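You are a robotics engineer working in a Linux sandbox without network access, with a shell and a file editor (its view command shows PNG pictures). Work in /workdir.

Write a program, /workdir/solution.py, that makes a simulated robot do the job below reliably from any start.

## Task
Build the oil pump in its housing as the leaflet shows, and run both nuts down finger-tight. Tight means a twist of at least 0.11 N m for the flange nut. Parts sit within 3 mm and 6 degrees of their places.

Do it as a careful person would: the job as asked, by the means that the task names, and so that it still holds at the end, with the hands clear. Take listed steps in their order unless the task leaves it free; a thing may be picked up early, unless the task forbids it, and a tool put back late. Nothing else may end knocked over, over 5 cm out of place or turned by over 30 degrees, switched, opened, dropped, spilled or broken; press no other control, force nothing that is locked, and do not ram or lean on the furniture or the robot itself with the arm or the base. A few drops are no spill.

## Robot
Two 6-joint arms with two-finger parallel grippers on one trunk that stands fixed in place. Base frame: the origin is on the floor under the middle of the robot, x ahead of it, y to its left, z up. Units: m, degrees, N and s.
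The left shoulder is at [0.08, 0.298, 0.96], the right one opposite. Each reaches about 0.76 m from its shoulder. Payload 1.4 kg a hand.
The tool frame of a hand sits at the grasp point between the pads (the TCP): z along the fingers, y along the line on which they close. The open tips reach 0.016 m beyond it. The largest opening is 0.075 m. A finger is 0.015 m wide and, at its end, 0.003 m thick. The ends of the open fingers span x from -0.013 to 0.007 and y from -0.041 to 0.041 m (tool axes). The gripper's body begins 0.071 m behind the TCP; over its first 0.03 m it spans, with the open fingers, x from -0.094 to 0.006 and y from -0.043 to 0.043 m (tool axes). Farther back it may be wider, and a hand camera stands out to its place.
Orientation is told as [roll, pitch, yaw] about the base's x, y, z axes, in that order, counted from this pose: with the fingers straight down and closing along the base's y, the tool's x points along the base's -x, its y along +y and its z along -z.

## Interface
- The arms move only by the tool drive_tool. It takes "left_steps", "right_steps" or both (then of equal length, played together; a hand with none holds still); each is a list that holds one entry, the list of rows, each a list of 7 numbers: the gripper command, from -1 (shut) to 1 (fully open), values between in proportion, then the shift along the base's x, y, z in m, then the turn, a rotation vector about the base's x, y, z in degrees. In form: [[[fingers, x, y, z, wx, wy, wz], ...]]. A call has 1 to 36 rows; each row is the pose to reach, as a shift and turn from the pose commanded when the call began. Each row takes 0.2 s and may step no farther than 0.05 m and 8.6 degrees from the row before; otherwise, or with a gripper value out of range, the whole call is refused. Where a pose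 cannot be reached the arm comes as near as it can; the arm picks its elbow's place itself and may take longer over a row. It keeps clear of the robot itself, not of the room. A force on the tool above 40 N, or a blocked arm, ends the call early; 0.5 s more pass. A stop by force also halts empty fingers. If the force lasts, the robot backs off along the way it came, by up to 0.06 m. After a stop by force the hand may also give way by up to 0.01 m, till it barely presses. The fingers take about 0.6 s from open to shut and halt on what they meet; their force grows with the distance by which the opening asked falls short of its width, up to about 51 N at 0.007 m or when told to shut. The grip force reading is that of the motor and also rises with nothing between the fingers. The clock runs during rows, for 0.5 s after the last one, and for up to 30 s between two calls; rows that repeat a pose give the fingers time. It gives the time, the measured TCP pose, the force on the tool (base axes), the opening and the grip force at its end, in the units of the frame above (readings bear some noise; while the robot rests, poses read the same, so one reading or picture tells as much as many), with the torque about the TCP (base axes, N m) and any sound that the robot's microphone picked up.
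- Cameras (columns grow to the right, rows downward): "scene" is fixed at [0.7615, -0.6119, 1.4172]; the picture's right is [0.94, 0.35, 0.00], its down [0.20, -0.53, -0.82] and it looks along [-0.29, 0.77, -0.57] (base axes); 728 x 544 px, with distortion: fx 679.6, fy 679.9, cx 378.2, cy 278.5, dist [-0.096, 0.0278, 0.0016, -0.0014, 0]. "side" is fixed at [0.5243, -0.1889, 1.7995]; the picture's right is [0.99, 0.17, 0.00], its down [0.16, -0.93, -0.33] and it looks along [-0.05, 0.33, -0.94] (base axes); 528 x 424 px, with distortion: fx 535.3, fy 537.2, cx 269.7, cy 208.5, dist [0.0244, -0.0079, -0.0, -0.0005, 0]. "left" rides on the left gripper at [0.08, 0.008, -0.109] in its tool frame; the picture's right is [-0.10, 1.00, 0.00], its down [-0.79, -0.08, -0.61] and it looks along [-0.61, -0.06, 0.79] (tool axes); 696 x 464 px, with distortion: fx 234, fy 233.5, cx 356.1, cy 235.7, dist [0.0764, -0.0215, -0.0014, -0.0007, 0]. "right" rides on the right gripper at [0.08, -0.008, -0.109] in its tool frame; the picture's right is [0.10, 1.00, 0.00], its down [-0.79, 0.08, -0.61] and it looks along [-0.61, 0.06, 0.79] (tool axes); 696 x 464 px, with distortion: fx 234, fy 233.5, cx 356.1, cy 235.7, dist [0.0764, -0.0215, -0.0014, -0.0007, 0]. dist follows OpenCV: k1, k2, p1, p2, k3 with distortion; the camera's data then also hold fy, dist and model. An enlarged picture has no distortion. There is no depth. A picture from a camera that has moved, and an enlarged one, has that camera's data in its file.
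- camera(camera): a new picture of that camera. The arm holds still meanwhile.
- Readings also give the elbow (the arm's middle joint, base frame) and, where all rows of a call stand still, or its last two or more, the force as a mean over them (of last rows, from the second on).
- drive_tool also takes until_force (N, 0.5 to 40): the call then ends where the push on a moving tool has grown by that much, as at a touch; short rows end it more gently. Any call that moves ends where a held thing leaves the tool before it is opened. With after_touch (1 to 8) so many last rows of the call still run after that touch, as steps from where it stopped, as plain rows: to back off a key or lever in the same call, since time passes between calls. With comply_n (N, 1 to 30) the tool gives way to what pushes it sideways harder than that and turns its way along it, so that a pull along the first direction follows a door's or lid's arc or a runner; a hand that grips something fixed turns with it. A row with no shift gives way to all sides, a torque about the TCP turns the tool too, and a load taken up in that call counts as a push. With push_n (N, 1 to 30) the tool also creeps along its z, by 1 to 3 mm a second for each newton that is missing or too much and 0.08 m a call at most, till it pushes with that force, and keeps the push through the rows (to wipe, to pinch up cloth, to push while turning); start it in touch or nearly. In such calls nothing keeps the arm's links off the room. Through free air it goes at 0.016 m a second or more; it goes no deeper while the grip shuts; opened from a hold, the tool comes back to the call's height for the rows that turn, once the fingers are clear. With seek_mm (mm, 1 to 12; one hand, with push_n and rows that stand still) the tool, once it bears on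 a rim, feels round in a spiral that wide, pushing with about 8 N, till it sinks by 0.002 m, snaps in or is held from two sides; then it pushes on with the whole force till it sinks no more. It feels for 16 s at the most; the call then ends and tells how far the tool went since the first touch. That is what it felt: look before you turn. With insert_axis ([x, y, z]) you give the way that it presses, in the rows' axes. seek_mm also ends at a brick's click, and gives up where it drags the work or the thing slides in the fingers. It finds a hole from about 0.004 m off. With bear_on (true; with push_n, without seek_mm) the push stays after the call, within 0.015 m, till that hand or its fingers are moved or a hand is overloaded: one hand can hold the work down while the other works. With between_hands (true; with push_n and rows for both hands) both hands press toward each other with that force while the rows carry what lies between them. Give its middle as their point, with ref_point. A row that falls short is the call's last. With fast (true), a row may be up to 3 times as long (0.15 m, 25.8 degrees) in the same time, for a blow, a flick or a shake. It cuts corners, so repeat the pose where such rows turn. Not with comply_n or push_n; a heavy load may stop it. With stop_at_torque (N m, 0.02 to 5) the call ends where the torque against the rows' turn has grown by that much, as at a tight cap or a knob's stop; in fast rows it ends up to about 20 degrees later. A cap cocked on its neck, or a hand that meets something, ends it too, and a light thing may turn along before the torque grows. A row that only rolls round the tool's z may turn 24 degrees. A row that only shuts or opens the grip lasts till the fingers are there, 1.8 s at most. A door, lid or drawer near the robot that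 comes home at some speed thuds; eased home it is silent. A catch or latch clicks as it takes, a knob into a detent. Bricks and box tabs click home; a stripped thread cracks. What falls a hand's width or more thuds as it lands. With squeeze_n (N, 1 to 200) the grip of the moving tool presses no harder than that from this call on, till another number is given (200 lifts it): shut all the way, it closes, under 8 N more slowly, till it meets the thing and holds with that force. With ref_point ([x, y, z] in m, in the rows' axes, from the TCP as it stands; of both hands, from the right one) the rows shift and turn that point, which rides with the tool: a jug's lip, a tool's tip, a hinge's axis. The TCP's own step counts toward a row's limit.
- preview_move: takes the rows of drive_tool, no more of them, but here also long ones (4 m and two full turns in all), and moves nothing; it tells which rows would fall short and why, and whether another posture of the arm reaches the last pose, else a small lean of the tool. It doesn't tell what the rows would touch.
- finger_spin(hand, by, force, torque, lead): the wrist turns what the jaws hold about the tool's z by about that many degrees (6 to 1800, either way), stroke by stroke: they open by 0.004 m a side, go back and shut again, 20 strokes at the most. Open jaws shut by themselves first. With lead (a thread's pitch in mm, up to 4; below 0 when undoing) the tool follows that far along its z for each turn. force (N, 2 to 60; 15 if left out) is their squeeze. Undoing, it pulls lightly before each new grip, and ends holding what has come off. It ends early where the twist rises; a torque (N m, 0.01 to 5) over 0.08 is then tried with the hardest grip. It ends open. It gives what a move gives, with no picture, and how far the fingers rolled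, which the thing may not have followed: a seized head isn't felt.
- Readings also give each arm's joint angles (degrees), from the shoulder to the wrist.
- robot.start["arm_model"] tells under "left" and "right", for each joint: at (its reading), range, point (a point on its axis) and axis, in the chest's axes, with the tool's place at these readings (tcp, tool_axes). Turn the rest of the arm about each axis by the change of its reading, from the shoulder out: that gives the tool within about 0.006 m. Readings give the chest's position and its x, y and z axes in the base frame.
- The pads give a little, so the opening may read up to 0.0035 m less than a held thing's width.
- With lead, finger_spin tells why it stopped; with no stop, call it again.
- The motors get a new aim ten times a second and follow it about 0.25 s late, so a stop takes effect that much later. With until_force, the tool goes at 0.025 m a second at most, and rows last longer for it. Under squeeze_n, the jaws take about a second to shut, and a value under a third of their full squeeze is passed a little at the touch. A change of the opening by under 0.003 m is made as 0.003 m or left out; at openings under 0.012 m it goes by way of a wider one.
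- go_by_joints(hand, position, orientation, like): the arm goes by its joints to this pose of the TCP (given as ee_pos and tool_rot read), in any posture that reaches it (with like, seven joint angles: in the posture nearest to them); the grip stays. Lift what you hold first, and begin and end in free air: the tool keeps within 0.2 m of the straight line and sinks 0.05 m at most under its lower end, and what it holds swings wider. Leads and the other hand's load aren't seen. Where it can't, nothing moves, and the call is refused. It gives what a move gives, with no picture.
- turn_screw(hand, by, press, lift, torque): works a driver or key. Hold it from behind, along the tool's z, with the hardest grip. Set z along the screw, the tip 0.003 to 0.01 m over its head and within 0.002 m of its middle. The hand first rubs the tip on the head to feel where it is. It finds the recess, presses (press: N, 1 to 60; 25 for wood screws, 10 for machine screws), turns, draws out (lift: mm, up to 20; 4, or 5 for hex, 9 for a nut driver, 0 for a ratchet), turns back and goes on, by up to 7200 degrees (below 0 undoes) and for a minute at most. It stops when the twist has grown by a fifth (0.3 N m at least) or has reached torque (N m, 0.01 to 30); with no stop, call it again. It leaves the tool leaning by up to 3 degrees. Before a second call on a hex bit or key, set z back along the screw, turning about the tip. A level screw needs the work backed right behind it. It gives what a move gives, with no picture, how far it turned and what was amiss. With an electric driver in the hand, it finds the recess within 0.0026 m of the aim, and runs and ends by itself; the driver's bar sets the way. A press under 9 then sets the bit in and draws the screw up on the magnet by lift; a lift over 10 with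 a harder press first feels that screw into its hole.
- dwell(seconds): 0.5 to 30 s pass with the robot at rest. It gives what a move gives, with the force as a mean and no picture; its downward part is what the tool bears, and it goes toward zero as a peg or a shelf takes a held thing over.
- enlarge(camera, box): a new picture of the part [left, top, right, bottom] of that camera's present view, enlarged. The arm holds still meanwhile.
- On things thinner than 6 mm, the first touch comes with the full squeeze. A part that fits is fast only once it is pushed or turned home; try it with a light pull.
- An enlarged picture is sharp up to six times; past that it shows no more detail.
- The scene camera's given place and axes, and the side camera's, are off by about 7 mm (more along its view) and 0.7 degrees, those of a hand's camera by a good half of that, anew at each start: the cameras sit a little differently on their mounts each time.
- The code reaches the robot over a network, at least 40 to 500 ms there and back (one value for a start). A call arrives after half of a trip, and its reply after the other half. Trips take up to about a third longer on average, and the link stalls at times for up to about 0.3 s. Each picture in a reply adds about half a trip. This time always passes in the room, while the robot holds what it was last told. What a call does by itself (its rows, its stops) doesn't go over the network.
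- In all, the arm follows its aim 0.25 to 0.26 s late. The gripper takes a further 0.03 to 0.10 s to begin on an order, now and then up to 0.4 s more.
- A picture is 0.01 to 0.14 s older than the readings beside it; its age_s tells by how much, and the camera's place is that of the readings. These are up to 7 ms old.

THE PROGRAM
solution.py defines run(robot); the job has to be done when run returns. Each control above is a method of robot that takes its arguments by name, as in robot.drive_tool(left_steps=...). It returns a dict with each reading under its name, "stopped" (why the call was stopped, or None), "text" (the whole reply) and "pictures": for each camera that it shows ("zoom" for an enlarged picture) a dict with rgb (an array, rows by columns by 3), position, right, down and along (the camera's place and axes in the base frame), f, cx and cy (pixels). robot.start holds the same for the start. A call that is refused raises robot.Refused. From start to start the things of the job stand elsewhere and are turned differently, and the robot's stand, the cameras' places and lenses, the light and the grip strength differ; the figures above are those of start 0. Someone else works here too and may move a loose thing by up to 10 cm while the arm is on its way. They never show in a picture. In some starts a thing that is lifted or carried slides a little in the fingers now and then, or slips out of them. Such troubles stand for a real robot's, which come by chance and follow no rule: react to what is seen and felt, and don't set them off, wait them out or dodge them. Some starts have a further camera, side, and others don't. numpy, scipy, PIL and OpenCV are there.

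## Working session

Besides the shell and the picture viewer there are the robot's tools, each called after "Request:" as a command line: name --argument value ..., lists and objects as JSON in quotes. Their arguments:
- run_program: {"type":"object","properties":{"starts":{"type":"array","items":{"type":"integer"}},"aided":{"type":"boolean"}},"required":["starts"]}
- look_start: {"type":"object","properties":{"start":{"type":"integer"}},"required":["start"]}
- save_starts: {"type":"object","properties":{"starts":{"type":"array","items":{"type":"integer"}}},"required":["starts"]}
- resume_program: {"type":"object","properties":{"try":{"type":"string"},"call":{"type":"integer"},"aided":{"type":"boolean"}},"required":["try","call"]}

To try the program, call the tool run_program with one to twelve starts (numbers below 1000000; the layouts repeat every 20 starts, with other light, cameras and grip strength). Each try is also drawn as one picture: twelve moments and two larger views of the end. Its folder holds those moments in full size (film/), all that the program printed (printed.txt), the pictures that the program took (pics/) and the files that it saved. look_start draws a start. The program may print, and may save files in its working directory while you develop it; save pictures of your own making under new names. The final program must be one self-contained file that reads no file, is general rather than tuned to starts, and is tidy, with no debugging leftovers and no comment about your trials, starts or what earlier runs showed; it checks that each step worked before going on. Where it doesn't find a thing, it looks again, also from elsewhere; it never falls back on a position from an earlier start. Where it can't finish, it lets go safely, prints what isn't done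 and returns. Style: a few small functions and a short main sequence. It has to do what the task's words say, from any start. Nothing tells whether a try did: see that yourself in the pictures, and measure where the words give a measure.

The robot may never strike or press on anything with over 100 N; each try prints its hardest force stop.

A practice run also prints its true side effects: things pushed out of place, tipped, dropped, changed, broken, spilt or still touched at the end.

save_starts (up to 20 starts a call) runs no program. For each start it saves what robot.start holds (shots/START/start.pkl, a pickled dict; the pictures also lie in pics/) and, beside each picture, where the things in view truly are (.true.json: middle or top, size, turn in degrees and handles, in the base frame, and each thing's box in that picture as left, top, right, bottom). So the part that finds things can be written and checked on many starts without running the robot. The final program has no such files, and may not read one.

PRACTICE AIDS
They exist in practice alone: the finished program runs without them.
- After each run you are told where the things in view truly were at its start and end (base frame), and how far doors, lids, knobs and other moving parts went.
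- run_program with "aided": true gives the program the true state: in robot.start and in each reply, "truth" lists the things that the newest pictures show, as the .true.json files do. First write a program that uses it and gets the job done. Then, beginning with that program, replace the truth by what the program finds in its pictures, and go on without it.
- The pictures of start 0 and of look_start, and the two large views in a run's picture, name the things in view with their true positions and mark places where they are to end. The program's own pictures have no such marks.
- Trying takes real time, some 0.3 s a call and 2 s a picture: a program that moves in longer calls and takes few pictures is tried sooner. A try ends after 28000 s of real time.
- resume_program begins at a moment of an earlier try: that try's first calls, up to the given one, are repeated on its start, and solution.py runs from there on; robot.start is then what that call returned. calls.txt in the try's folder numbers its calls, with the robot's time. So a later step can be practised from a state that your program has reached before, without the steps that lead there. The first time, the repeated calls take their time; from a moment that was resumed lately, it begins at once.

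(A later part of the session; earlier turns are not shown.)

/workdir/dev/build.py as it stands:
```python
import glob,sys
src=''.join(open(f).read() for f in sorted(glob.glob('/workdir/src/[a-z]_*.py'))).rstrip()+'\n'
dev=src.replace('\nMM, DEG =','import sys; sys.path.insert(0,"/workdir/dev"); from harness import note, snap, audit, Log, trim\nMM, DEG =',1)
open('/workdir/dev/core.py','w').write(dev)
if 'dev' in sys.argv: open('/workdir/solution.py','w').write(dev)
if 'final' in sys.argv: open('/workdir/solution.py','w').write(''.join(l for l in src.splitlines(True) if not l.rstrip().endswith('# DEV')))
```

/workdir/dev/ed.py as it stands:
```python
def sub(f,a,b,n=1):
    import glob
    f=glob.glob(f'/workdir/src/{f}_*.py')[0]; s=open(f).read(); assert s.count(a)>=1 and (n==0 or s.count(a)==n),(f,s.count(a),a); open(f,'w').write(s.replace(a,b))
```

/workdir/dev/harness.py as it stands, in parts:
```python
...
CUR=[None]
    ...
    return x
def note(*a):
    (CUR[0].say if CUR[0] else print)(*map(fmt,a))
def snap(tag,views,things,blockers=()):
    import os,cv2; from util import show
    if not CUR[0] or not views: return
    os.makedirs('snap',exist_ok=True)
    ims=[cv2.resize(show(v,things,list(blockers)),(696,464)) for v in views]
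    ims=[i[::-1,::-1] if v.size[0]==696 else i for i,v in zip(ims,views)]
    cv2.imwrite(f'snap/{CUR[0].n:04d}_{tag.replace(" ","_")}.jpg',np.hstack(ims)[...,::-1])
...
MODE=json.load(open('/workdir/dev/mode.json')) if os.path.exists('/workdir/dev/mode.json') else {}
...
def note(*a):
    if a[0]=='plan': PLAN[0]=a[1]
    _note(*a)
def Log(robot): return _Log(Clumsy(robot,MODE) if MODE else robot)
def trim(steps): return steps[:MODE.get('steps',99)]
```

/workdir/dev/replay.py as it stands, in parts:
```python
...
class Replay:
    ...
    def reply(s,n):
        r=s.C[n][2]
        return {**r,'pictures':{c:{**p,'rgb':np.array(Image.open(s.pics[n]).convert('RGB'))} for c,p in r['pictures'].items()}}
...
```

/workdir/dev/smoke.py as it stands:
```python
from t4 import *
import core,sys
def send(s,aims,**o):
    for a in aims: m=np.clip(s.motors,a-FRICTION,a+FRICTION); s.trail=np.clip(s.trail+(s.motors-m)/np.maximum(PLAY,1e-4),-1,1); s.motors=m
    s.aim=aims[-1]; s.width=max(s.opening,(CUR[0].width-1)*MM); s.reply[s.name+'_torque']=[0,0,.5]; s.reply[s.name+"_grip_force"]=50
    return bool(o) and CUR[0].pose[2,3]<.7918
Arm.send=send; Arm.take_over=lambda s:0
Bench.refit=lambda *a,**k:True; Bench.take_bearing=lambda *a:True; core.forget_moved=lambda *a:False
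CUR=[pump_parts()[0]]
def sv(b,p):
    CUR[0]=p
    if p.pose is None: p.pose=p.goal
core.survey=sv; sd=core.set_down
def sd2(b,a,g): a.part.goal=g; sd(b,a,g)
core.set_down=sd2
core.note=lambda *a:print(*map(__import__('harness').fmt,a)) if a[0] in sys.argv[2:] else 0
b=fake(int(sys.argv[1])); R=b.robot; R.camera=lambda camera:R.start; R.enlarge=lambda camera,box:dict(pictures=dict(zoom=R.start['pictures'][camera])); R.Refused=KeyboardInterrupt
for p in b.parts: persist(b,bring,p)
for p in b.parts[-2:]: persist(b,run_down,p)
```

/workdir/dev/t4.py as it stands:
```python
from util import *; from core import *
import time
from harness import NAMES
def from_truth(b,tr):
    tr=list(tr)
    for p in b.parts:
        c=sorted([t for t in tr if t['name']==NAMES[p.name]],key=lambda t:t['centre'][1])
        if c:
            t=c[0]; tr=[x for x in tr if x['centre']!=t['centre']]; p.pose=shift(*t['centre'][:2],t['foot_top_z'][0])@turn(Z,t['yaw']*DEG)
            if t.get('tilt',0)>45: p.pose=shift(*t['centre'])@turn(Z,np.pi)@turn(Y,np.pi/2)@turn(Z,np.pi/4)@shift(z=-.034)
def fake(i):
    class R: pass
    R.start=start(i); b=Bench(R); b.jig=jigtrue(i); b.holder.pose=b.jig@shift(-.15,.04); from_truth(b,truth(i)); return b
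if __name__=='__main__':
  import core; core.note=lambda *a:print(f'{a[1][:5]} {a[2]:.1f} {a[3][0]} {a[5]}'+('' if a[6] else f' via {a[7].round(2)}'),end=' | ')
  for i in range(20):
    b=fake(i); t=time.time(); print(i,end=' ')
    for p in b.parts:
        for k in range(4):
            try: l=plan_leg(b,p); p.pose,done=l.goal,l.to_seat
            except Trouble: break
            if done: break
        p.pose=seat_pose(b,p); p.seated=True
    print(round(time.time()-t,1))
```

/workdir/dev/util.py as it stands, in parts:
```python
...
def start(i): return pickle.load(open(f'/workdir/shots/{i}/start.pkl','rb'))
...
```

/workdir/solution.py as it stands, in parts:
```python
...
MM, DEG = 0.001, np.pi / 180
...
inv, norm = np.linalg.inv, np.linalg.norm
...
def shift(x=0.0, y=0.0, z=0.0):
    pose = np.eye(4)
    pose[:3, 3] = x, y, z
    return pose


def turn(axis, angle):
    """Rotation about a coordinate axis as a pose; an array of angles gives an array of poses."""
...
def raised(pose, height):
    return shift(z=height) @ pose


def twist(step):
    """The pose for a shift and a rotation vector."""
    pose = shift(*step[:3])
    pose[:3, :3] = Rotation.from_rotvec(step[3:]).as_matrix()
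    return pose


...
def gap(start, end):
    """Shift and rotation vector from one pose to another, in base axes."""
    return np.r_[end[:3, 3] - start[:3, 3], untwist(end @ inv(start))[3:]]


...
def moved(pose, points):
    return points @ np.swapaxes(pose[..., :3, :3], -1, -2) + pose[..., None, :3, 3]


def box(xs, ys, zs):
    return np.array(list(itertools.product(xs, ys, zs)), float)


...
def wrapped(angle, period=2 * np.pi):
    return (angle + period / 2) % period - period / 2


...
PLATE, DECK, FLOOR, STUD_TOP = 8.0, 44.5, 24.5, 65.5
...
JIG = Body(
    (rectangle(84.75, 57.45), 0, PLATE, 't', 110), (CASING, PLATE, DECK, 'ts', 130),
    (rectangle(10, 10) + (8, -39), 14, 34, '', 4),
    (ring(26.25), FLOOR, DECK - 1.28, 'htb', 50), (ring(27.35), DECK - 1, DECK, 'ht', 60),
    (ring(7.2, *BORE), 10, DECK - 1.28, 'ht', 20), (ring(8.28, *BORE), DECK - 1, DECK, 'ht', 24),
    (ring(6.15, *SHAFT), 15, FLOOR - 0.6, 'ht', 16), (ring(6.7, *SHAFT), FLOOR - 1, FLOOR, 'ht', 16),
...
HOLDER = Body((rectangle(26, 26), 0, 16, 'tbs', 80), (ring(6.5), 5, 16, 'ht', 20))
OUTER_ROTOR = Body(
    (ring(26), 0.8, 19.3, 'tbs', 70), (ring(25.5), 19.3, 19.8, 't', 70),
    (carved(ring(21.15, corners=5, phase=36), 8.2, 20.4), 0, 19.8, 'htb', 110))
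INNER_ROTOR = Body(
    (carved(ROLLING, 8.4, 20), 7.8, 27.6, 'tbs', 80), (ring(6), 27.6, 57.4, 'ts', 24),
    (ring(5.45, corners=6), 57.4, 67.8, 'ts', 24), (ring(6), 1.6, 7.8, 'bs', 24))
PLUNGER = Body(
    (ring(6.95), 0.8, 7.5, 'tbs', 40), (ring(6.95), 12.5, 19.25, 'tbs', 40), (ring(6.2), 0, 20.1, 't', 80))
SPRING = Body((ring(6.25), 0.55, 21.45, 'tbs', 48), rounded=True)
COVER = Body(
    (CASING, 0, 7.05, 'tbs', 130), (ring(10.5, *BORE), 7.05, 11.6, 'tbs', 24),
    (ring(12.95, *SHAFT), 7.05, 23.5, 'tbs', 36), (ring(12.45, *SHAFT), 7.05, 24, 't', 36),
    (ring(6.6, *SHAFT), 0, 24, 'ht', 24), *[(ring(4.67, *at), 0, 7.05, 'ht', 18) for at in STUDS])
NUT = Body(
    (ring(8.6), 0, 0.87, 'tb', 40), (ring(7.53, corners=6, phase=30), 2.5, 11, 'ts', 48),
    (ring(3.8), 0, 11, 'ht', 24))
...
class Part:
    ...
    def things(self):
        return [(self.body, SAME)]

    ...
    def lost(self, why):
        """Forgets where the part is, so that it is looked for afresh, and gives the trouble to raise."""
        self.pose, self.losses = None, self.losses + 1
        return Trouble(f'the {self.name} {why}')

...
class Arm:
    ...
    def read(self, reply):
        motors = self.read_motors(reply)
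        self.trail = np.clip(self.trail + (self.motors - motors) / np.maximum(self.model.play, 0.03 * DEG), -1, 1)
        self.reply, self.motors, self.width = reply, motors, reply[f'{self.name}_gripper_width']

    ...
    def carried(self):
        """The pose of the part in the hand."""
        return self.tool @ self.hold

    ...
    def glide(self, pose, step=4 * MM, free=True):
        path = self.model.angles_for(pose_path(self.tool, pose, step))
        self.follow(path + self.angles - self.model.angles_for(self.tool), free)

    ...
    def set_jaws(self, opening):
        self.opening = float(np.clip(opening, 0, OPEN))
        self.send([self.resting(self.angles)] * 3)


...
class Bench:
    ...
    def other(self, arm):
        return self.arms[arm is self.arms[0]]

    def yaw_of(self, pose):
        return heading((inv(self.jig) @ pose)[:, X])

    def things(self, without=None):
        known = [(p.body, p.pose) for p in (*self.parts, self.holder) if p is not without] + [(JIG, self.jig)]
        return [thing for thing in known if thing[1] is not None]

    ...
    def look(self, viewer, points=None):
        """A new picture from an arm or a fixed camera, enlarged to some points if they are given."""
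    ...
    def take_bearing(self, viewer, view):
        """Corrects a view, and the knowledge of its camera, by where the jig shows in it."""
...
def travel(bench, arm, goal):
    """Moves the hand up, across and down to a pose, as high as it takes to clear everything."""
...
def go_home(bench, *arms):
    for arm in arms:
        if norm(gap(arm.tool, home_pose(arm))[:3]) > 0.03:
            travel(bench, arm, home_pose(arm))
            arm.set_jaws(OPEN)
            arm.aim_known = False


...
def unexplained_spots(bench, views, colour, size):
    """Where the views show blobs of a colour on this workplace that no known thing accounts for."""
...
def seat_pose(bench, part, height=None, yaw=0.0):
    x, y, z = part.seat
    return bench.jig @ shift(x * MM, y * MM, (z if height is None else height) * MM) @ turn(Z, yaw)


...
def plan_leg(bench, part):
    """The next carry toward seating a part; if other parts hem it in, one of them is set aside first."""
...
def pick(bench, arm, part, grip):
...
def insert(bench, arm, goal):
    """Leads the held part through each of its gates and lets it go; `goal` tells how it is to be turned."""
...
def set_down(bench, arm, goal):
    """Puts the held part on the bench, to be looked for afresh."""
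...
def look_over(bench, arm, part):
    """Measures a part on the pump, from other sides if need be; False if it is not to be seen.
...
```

```bash
cd /workdir; grep -hE "release yaw|seated|mesh" runs/035_*/log.txt | cut -c1-120; for r in runs/02[67]_* runs/03[0235]_*; do b=$(grep -n "DONE fit the inner" $r/log.txt | cut -d: -f1); [ -z "$b" ] && continue; echo "$r $(head -$b $r/log.txt | grep -c mesh) $(head -$b $r/log.txt | grep mesh | tail -1 | awk '{m=($4+396)%72-36; print m}') $(head -$b $r/log.txt | grep 'refit inner' | tail -1 | sed 's/.*\[//') $(head -$b $r/log.txt | grep 'down' | tail -1 | cut -d'[' -f3 | cut -c1-20)"; done | cut -c6-
```

```text
[100 165] release yaw 73.8972 72.0
[105 173] seated outer rotor [ 0.37 -0.03 -0.1   0.07  0.05  0.48] 74.3741
[158 259] mesh 2.3162
[173 283] release yaw 179.8457 180.0
[180 298] seated inner rotor [ 0.12 -0.22 -0.11 -0.06 -0.01  0.21] -179.9415
[103 173] release yaw 72.0963 72.0
[108 181] seated outer rotor [ 0.03  0.07 -0.06  0.05  0.02 -0.39] 71.7072
[135 228] mesh -0.3126
[230 365] release yaw -179.8945 180.0
[237 381] seated inner rotor [ 0.03  0.02 -0.11  0.   -0.02 -0.25] 179.8527
[116 193] release yaw 72.002 72.0
[121 202] seated outer rotor [ 0.22 -0.01 -0.11  0.12 -0.06 -4.58] 67.421
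[147 244] mesh -4.6447
[181 295] release yaw 89.6895 90.0
[188 310] seated inner rotor [-0.17  0.23 -0.1  -0.07  0.01 -0.3 ] 89.3904
[96 172] release yaw -143.9572 -144.0
[103 186] seated outer rotor [ 0.28 -0.31 -0.11 -0.33  0.02  0.05] -143.9053
[130 232] mesh 0.0893
[141 252] release yaw 90.0171 90.0
[148 267] seated inner rotor [-0.02 -0.26 -0.1  -0.14  0.01  1.67] 91.6896
026_start500 1 -0.1126 -0.45 -0.06  0.38 -0.2   0.01  0.02]  0.14  0.22  1.27 -0
026_start501 1 0.0675 -0.13 -0.02 -0.14 -0.11 -0.15  0.26]  0.35  0.1   0.41  0
026_start502 1 0.3661 -0.01  0.24 -0.11  0.02  0.01  0.22]  0.44  0.03 -0.55 -0
026_start503 1 -0.5341  0.11  0.08 -0.16 -0.15 -0.16 -0.92]  0.39  0.04  0.85 -0
026_start504 1 -1.9395 -0.24 -0.13 -0.14 -0.06 -0.04  0.11]  0.35 -0.1   2.05  0
026_start506 1 -0.2862 -0.13  0.22 -0.12 -0.01  0.   -0.62]  0.45 -0.28 -1.46  0
026_start509 1 0.2707 -0.16 -0.01 -0.1  -0.03  0.04  0.22]  0.35  0.73  1.9   0
026_start513 1 1.2332 -0.11 -0.14 -0.12 -0.05  0.01  0.18] 0.17 0.52 0.96 0.05 
026_start515 1 -0.3056  0.   -0.08 -0.12 -0.05  0.03 -0.02]  0.43  0.27  1.78 -0
026_start516 1 0.1007 -0.11 -0.1  -0.13 -0.14 -0.02  0.2 ]  0.37 -0.49  1.85  0
026_start517 1 0.0314  0.25 -0.19 -0.13 -0.14 -0.01 -0.03]  0.97 -0.82 -0.16 -0
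026_start520 1 0.4512  0.01 -0.07 -0.31 -0.12  0.15  1.22]  0.46 -0.46 -0.17 -0
027_start502 1 0.0804 -0.07  0.27 -0.11 -0.03 -0.01  0.54] -0.06  0.49  1.97  0
027_start504 1 -0.0623 -0.06 -0.02 -0.16 -0.12 -0.04 -3.13]  0.57 -0.3   1.5   0
027_start515 1 -0.0496 -0.1   0.11 -0.12 -0.02 -0.01 -2.2 ] 0.15 0.47 1.04 0.08 
027_start525 1 0.4315 -0.07 -0.11 -0.14 -0.08 -0.01  1.18]  0.15  0.32  0.08  0
027_start527 1 0.0989  0.    0.09 -0.15 -0.05  0.01  0.3 ]  0.45  0.37 -1.17  0
027_start528 1 -0.957 -0.05 -0.31 -0.1  -0.05 -0.    0.17]  0.69 -0.26  2.12  0
027_start530 1 0.2994  0.08  0.15 -0.16 -0.04 -0.08  0.23]  0.35 -0.18  0.37 -0
027_start531 1 -0.5683 -0.05  0.   -0.12 -0.18  0.05 -0.6 ]  0.21 -0.11  1.86  0
027_start532 1 2.492  0.01 -0.08 -0.13 -0.14  0.08 -0.58]  0.55 -0.42  1.63 -0
027_start534 1 0.0513 -0.14  0.02 -0.11 -0.02  0.02  0.65] -0.26 -0.24 -3.18 -0
027_start538 1 0.3929 -0.04 -0.11 -0.12  0.02 -0.08 -0.02]  0.19  0.   -2.92 -0
027_start539 1 2.122 -0.14 -0.06 -0.14 -0.08  0.06  0.09]  0.29 -0.2   1.09 -0
030_start620 1 -0.6235 -0.57 -0.03  0.4  -0.03 -0.01  0.15]  0.13 -0.35 -0.11  0
030_start622 1 -0.7726  0.01 -0.12 -0.12 -0.1  -0.02 -0.61]  0.57 -0.28  1.93 -0
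030_start624 1 0.1193 -0.2  -0.18 -0.06 -0.06  0.01 -0.73]  0.49  0.35 -0.38 -0
030_start625 1 -0.0215  0.17  0.08 -0.12 -0.01  0.01  0.17] -0.2   1.38  1.95  0
030_start627 1 0.2633 -0.06 -0.14 -0.1   0.01  0.02 -0.03] -0.07  0.23 -3.17 -0
030_start628 1 0.0599 -0.21 -0.25 -0.12 -0.1  -0.04 -1.77]  0.55  0.43  1.45  0
030_start630 1 -0.2295 -0.25 -0.19 -0.09 -0.05  0.01  0.21]  0.73  0.07  0.87 -0
030_start634 1 0.0338  0.24 -0.16 -0.11 -0.1  -0.11 -0.02]  0.44 -0.79 -0.09 -0
030_start635 1 -1.1647 -0.33 -0.15 -0.11 -0.06  0.06  0.23]  0.07 -0.38  2.16 -0
030_start636 1 -2.7011  0.14  0.05 -0.13 -0.11  0.04 -1.66]  0.76 -0.6   2.07  0
030_start638 1 0.3524  0.05  0.11 -0.33 -0.13 -0.18  0.08]  0.36  0.28 -0.32  0
032_start411 1 -3.7158 -0.25 -0.06 -0.12 -0.14 -0.   -0.34] -0.35 -0.35  0.04  0
032_start414 1 -2.4029 -0.12 -0.18 -0.11 -0.01  0.13 -0.41] -0.4  -0.37 -2.6  -0
032_start418 1 -0.0802  0.11 -0.33 -0.13 -0.21 -0.22  0.5 ]  0.19  0.46  0.45  0
032_start509 1 -1.0653 -0.36  0.13 -0.07  0.02  0.03  0.36]  0.4  -0.09  1.    0
032_start531 1 0.3308  0.18 -0.05 -0.12 -0.15  0.02 -0.58]  0.32 -0.15  0.79  0
032_start532 1 -0.423 -0.04  0.17 -0.16 -0.1   0.08  1.29]  0.55  1.07 -3.19  0
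032_start625 1 0.4114  0.16  0.03 -0.12 -0.12  0.04 -2.89]  0.03 -0.92 -3.12 -0
032_start630 1 0.0109  0.19  0.02 -0.06 -0.12  0.06  0.24]  0.49  0.2  -0.68  0
032_start634 1 0.1062 -0.29  0.02 -0.13 -0.11 -0.    0.36]  0.27  0.9   1.78  0
032_start9 1 1.2828  0.27 -0.16 -0.16 -0.01 -0.13  0.21] -0.02 -0.2   0.62  0
033_start630 1 1.2376 -0.06  0.04 -0.11 -0.08  0.01  0.48]  0.29 -0.4  -0.75 -0
033_start634 1 -0.1278 -0.18  0.07 -0.12 -0.11  0.    0.28]  1.07 -0.68  1.51 -0
033_start640 1 -0.3435 -0.46  0.11  0.69 -0.34 -0.07  0.95] -0.05 -0.44 -1.57 -0
033_start651 1 -0.5471 -0.19  0.11 -0.12 -0.14 -0.02 -1.94] -0.55 -0.06 -3.19 -0
033_start652 1 -0.1586  0.11 -0.08 -0.14 -0.05  0.14 -0.19]  0.22 -0.21 -2.74  0
033_start654 1 0.2275  0.01  0.2  -0.1  -0.02  0.07  2.26] -0.72 -0.43 -3.17 -0
033_start659 1 0.0678 -0.03  0.05 -0.15 -0.01  0.04  0.01]  0.54 -0.05  1.87  0
033_start9 1 0.2639  0.08 -0.23 -0.14 -0.04 -0.1   3.47] -0.37 -0.39 -3.01 -0
035_start705 1 2.3162  0.12 -0.22 -0.11 -0.06 -0.01  0.21]  0.13  0.23  2.13  0
035_start708 1 -0.3126  0.03  0.02 -0.11  0.   -0.02 -0.25]  0.53  0.21  0.55 -0
035_start710 1 -4.6447 -0.17  0.23 -0.1  -0.07  0.01 -0.3 ]  0.03  0.02  0.86  0
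035_start719 1 0.0893 -0.02 -0.26 -0.1  -0.14  0.01  1.67]  0.35 -0.62 -0.36 -0
```

```bash
cd /workdir; for f in $(grep -l "left the tool" runs/*/printed.txt); do r=$(dirname $f); echo "$r | $(grep -o 'row [0-9]*' $f | tr '\n' ' ') | $( [ -f $r/log.txt ] && grep -E 'TEXT.*left the tool|plan |shut' $r/log.txt | grep -B2 'TEXT' | cut -c1-28 | tr '\n' ' ' | cut -c1-100) | $(tail -1 $f | cut -c1-30)"; done | cut -c6-; echo; grep -l "^Not done" runs/02[3-9]*/printed.txt runs/03*/printed.txt | while read f; do echo "$f: $(grep Setback $f | sort | uniq -c | sort -rn | head -2 | cut -c1-70 | tr '\n' ' ')"; done
```

```text
010_start17 | row 10  | [70 156] plan inner rotor 0. [79 176] shut 0.0113 [ 0.18  [81 181] TEXT drive_tool sto  | core.Trouble: the right arm wa
010_start5 | row 7  | [30 71] plan outer rotor 1.9 [41 90] shut 0.0512 [ 0.46   [43 95] TEXT drive_tool stop  | core.Trouble: the right arm wa
015_start20 | row 7 row 15  | [59 84] plan outer rotor 1.8 [79 144] shut 0.0512 [-0.24  [80 146] TEXT drive_tool sto [91 159] plan | Stopped: gave up on the second
015_start29 | row 6 row 7  | [59 85] plan outer rotor 1.2 [74 143] shut 0.0511 [ 0.03  [76 148] TEXT drive_tool sto [87 161] plan | The pump is built and both nut
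017_start20 | row 9 row 8  | [59 83] plan outer rotor 1.8 [71 132] shut 0.0512 [-0.63  [73 137] TEXT drive_tool sto [84 148] plan | The pump is built and both nut
017_start31 | row 9  | [59 86] plan outer rotor 2.0 [71 141] shut 0.0511 [-0.12  [73 146] TEXT drive_tool sto  | The pump is built and both nut
017_start35 | row 7  | [73 126] plan outer rotor 2. [84 143] shut 0.0508 [ 0.52  [85 145] TEXT drive_tool sto  | Not done: fit the outer rotor,
018_start114 | row 5  | [168 317] plan inner rotor 1 [181 352] shut 0.0112 [-0.11 [183 357] TEXT drive_tool st  | The pump is built and both nut
023_start336 | row 11 row 7  | [175 383] plan inner rotor 8 [193 427] shut 0.011 [-0.1   [195 433] TEXT drive_tool st -- [612 1314] | The pump is built and both nut
024_start405 | row 20  | [57 90] plan outer rotor 1.9 [68 140] shut 0.0513 [-0.01  [70 147] TEXT drive_tool sto  | The pump is built and both nut
024_start408 | row 5  | [261 448] plan plunger 2.041 [279 480] shut 0.0125 [-0.24 [281 485] TEXT drive_tool st  | The pump is built and both nut
024_start452 | row 6 row 7  | [57 81] plan outer rotor 1.9 [68 125] shut 0.051 [ 0.04 - [69 127] TEXT drive_tool sto -- [135 230]  | The pump is built and both nut
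025_start327 | row 10  | [364 675] plan cover 1.3746  [377 698] shut 0.0248 [ 0.3  [379 703] TEXT drive_tool st  | The pump is built and both nut
025_start400 | row 11  | [57 81] plan outer rotor 1.8 [68 125] shut 0.0512 [-0.37  [70 130] TEXT drive_tool sto  | The pump is built and both nut
027_start525 | row 6  | [84 140] plan outer rotor 1. [96 157] shut 0.0512 [-0.56  [98 162] TEXT drive_tool sto  | The pump is built and both nut
027_start531 | row 7 row 13  | [56 74] plan outer rotor 2.0 [67 106] shut 0.0509 [-0.55  [69 111] TEXT drive_tool sto -- [269 424]  | The pump is built and both nut
028_start611 | row 7  |  | The pump is built and both nut
028_start612 | row 6  |  | The pump is built and both nut
028_start616 | row 11 row 7  |  | The pump is built and both nut
028_start619 | row 16  |  | The pump is built and both nut
029_start614 | row 6  | [649 777] plan inner rotor 9 [666 802] shut 0.0101 [ 0.96 [667 804] TEXT drive_tool st  | Not done: fit the inner rotor,
032_start531 | row 11  | [105 174] plan inner rotor 0 [119 196] shut 0.011 [ 0.04  [121 201] TEXT drive_tool st  | The pump is built and both nut
033_start651 | row 10  | [245 398] plan cover 2.4297  [259 421] shut 0.0247 [-0.33 [261 426] TEXT drive_tool st  | The pump is built and both nut
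033_start9 | row 10  | [55 86] plan outer rotor 1.2 [69 133] shut 0.0512 [ 0.54  [71 138] TEXT drive_tool sto  | The pump is built and both nut
034_start710 | row 8  |  | Not done: fit the inner rotor,
035_start705 | row 6  | [111 180] plan inner rotor 0 [126 206] shut 0.0112 [-0.12 [128 210] TEXT drive_tool st  | The pump is built and both nut

runs/023_start327/printed.txt:       8 Setback: the spring is not to be seen       2 Setback: practice drop: inner rotor 
runs/024_start400/printed.txt:       1 Setback: something has been moved 
runs/025_start419/printed.txt:       7 Setback: the plunger cannot be gripped where it is       1 Setback: the plunger was missed by the grip 
runs/025_start500/printed.txt:       2 Setback: practice drop: spring       2 Setback: practice drop: plunger 
runs/028_start614/printed.txt:       6 Setback: the inner rotor was missed by the grip       4 Setback: the inner rotor is not to be seen 
runs/029_start614/printed.txt:       6 Setback: the inner rotor was missed by the grip       3 Setback: the inner rotor is not to be seen 
runs/030_start614/printed.txt:       6 Setback: the inner rotor does not go in       2 Setback: the inner rotor is not to be seen 
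runs/032_start634/printed.txt:      13 Setback: something has been moved 
runs/032_start9/printed.txt:      10 Setback: the spring cannot be gripped where it is 
runs/034_start710/printed.txt:       8 Setback: the inner rotor is not to be seen       1 Setback: stopped in row 8 (right hand): the held thing left th 
```

```bash
cd /workdir/dev; rm -rf src34; cp -r ../src src34; cat > /tmp/e.py <<'E'
from ed import sub
sub('i','''    arm.part, arm.hold, arm.origin = part, hold, part.pose
    arm.glide(raised(arm.tool, 15 * MM))
''','''    arm.part, arm.hold, arm.origin = part, hold, part.pose


def carry(bench, arm, pose):
    arm.glide(raised(arm.tool, 15 * MM))
    pose = fumble(globals(), bench, arm, pose)  # DEV
    travel(bench, arm, pose @ inv(arm.hold))
''')
sub('i','''def insert(bench, arm, goal):
    """Leads the held part through each of its gates and lets it go; `goal` tells how it is to be turned."""
    part, yaw = arm.part, bench.yaw_of(goal)
    travel(bench, arm, seat_pose(bench, part, part.gates[0] + 16, yaw) @ inv(arm.hold))
''','''def insert(bench, arm, yaw):
    """Leads the held part through each of its gates."""
    part = arm.part
    carry(bench, arm, seat_pose(bench, part, part.gates[0] + 16, yaw))
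''')
sub('i','''    if part.body is INNER_ROTOR:
        arm.glide(seat_pose(bench, part, part.release, bench.yaw_of(goal)) @ inv(arm.hold), free=False)
    note('release yaw', bench.yaw_of(arm.carried) / DEG, bench.yaw_of(goal) / DEG)  # DEV
''','''

def leave_in_seat(bench, arm):
    """Lets the held part go; the inner rotor is first turned square, and takes the outer one along."""
    part, yaw = arm.part, bench.yaw_of(arm.carried)
    if part.body is INNER_ROTOR:
        arm.glide(seat_pose(bench, part, yaw=yaw - wrapped(yaw, part.period * DEG)) @ inv(arm.hold), free=False)
        skew(globals(), bench, arm)  # DEV
    note('release', bench.yaw_of(arm.carried) / DEG, gap(arm.carried, seat_pose(bench, part)), arm.reply[arm.name + '_wrist_force'])  # DEV
''')
sub('i','''    travel(bench, arm, raised(goal, 18 * MM) @ inv(arm.hold))
''','''    carry(bench, arm, raised(goal, 18 * MM))
''')
sub('i','''def check_seated(bench, arm, part):
    """Whether a part that was let go has come to rest in its seat."""
    seat = part.pose
    if not look_over(bench, arm, part):
        raise part.lost('is not seen in its seat')
    miss = gap(seat, part.pose)
    note('seated', part.name, miss, bench.yaw_of(part.pose) / DEG)  # DEV
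''','''def in_seat(bench, part):
    miss = gap(seat_pose(bench, part, yaw=bench.yaw_of(part.pose)), part.pose)
    return norm(miss[:3]) < 2.5 * MM and norm(miss[3:5]) < 5 * DEG


def check_seated(bench, arm, part):
    """Whether a part that was let go has come to rest in its seat, turned the right way."""
    if not look_over(bench, arm, part):
        raise part.lost('is not seen in its seat')
    note('seated', part.name, in_seat(bench, part), bench.yaw_of(part.pose) / DEG)  # DEV
''')
sub('i','''    return norm(miss[:3]) < 2.5 * MM and norm(miss[3:5]) < 5 * DEG and not askew''','''    return in_seat(bench, part) and not askew''')
sub('i','''    leg = plan_leg(bench, part)
    pick(bench, leg.arm, leg.part, leg.grip)
    (insert if leg.to_seat else set_down)(bench, leg.arm, leg.goal)
    go_home(bench, bench.other(leg.arm))
    part.seated = leg.to_seat and check_seated(bench, leg.arm, part)
''','''    leg, already_in = plan_leg(bench, part), in_seat(bench, part)
    pick(bench, leg.arm, leg.part, leg.grip)
    if not leg.to_seat:
        set_down(bench, leg.arm, leg.goal)
        return False
    if not already_in:
        insert(bench, leg.arm, bench.yaw_of(leg.goal))
    leave_in_seat(bench, leg.arm)
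    go_home(bench, bench.other(leg.arm))
    part.seated = check_seated(bench, leg.arm, part)
''')
sub('b','''    @property
    def lies(self):''','''    @property
    def tall(self):
        return self.body.high[Z] > 2 * self.body.high[X]

    @property
    def lies(self):''')
sub('b','''        if self.body.high[Z] > 2 * self.body.high[X]:
''','''        if self.tall:
''')
sub('b','''

def pump_parts():''','''
    def leanings(self, middle):
        """The poses in which it may lean on something, with its middle at a point."""
        tilts = [tilt for tilt in box(*[range(-96, 97, 16)] * 2, [0]) if norm(tilt) < (100 if self.tall else 52)]
        return [twist(np.r_[middle, tilt * DEG]) @ turn(Z, yaw * DEG) @ shift(*-self.body.middle)
                for tilt in tilts for yaw in range(0, self.period or 1, 18)]


def pump_parts():''')
sub('g','''def survey(bench, wanted):''','''def find_dropped(bench, views, part):
    """Looks for a part on and about the pump, where it may lean and where steel does not stand out."""
    top, blockers = raised(bench.jig, DECK * MM)[:3, 3], bench.things()
    spots = unexplained_spots(bench, views, part.colour, 0.25 * part.body.radius)
    spots = [top, *spots[norm(spots - top, axis=1) < 0.13][:2]]
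    close = [bench.look(viewer, moved(bench.jig, JIG.skin * 1.5)) for viewer in bench.viewers]
    close = [view for viewer, view in zip(bench.viewers, close) if bench.take_bearing(viewer, view)]
    dump(globals(), bench, close, part, spots)  # DEV


def survey(bench, wanted):''')
sub('g','''        snap('survey',''','''        if wanted.pose is None and wanted.tried:
            find_dropped(bench, views, wanted)
        snap('survey',''')
E
PYTHONPATH=.:$PYTHONPATH python /tmp/e.py; cat >> harness.py <<'E'
LEFT=dict(MODE.get('fumble',{})); SKEW=[MODE.get('skew',0)]
def fumble(g,bench,arm,pose):
    """Recovery practice: lets the part fall short of the pump."""
    part=arm.part; rng=np.random.default_rng(int(abs(sum(bench.robot.start['left_ee_pos']))*1e4)+CUR[0].n)
    if LEFT.get(part.name,0)<=0 or np.linalg.norm(pose[:2,3]-bench.jig[:2,3])>0.06: return pose
    if MODE.get('one') and part.name!=list(LEFT)[int(abs(sum(bench.robot.start['left_ee_pos']))*1e4)%len(LEFT)]: return pose
    LEFT[part.name]-=1; d=rng.uniform(0.005,0.07)
    at=g['shift'](*g['unit'](arm.origin[:2,3]-pose[:2,3])*d,max(0.74+0.075-pose[2,3],0))@pose
    g['travel'](bench,arm,at@np.linalg.inv(arm.hold)); arm.set_jaws(arm.width+0.012); arm.set_jaws(0)
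    raise g['Trouble'](f'practice drop: {part.name} {d*1e3:.0f} mm short')
def skew(g,bench,arm):
    if SKEW[0]: arm.glide(arm.carried@g['turn'](2,np.radians(SKEW[0]))@np.linalg.inv(arm.hold),free=False); SKEW[0]=0; print('(practice: left askew)')
class Enough(BaseException): pass
def dump(g,bench,views,part,spots):
    nm=lambda b:[k for k in 'JIG HOLDER OUTER_ROTOR INNER_ROTOR PLUNGER SPRING COVER NUT'.split() if g[k] is b][0]
    if not CUR[0]: return
    pickle.dump([dict(body=nm(part.body),jig=bench.jig,spots=spots,views=[{k:v for k,v in vars(v).items() if k not in('cache','arms')}|dict(arms=[(b.faces,p) for b,p in v.arms]) for v in views],things=[(nm(b),p) for b,p in bench.things()])],open(f'dump_{CUR[0].n:04d}.pkl','wb'))
E
grep -n "harness" build.py; python - <<'E'
s=open('harness.py').read()
s=s.replace("def note(*a):\n    if a[0]=='plan'","def note(*a):\n    if MODE.get('quit') and a[0]=='TROUBLE' and 'not to be seen' in str(a[1]): raise SystemExit('practice over')\n    if a[0]=='plan'")
s=s.replace("def trim(steps): return steps[:MODE.get('steps',99)]","def trim(steps): return [s for s in steps[:MODE.get('steps',99)] if not any(k in s[0] for k in MODE.get('skip',[]))]")
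open('harness.py','w').write(s)
E
echo '{"steps":8,"skip":["plunger","spring"],"fumble":{"outer rotor":1,"inner rotor":1,"cover":1},"one":1,"skew":9,"quit":1}' > mode.json; python build.py dev; head -20 ../solution.py | grep -n import; grep -n "harness" ../solution.py
```

```text
3:dev=src.replace('\nMM, DEG =','import sys; sys.path.insert(0,"/workdir/dev"); from harness import note, snap, audit, Log, trim\nMM, DEG =',1)
7:import itertools
8:from dataclasses import dataclass
10:import cv2
11:import numpy as np
12:from scipy import ndimage
13:from scipy.spatial import ConvexHull, cKDTree
14:from scipy.spatial.transform import Rotation
15:import sys; sys.path.insert(0,"/workdir/dev"); from harness import note, snap, audit, Log, trim
15:import sys; sys.path.insert(0,"/workdir/dev"); from harness import note, snap, audit, Log, trim
```

```bash
cd /workdir/dev; sed -i 's/import note, snap, audit, Log, trim/import note, snap, audit, Log, trim, fumble, skew, dump/' build.py; cat > /tmp/e.py <<'E'
from ed import sub
sub('i','''    """Lets the held part go; the inner rotor is first turned square, and takes the outer one along."""
    part, yaw = arm.part, bench.yaw_of(arm.carried)
    if part.body is INNER_ROTOR:
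        arm.glide(seat_pose(bench, part, yaw=yaw - wrapped(yaw, part.period * DEG)) @ inv(arm.hold), free=False)
''','''    """Lets the held part go. The inner rotor is first rocked through its play, which leaves both rotors square."""
    part, yaw = arm.part, bench.yaw_of(arm.carried)
    if part.body is INNER_ROTOR:
        for angle in yaw - wrapped(yaw, part.period * DEG) + np.array([5, -5, 0]) * DEG:
            arm.glide(seat_pose(bench, part, yaw=angle) @ inv(arm.hold), free=False)
''')
E
PYTHONPATH=.:$PYTHONPATH python /tmp/e.py; python build.py dev; mv mode.json mode.tmp; timeout 500 python smoke.py 3 plan TROUBLE; mv mode.tmp mode.json
```

```text
plan outer rotor 1.3856 right 252 30 True [ 0.52 -0.13  0.78]Traceback (most recent call last):
  File "/workdir/dev/smoke.py", line 18, in <module>
    for p in b.parts: persist(b,bring,p)
                      ~~~~~~~^^^^^^^^^^^
  File "/workdir/dev/core.py", line 1743, in persist
    if step(bench, *things):
       ~~~~^^^^^^^^^^^^^^^^
  File "/workdir/dev/core.py", line 1612, in bring
    insert(bench, leg.arm, bench.yaw_of(leg.goal))
    ~~~~~~^^^^^^^^^^^^^^^^^^^^^^^^^^^^^^^^^^^^^^^^
  File "/workdir/dev/core.py", line 1538, in insert
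    carry(bench, arm, seat_pose(bench, part, part.gates[0] + 16, yaw))
    ~~~~~^^^^^^^^^^^^^^^^^^^^^^^^^^^^^^^^^^^^^^^^^^^^^^^^^^^^^^^^^^^^^
  File "/workdir/dev/core.py", line 1440, in carry
    pose = fumble(globals(), bench, arm, pose)  # DEV
  File "/workdir/dev/harness.py", line 74, in fumble
    part=arm.part; rng=np.random.default_rng(int(abs(sum(bench.robot.start['left_ee_pos']))*1e4)+CUR[0].n)
                                                                                                 ^^^^^^^^
AttributeError: 'NoneType' object has no attribute 'n'
```

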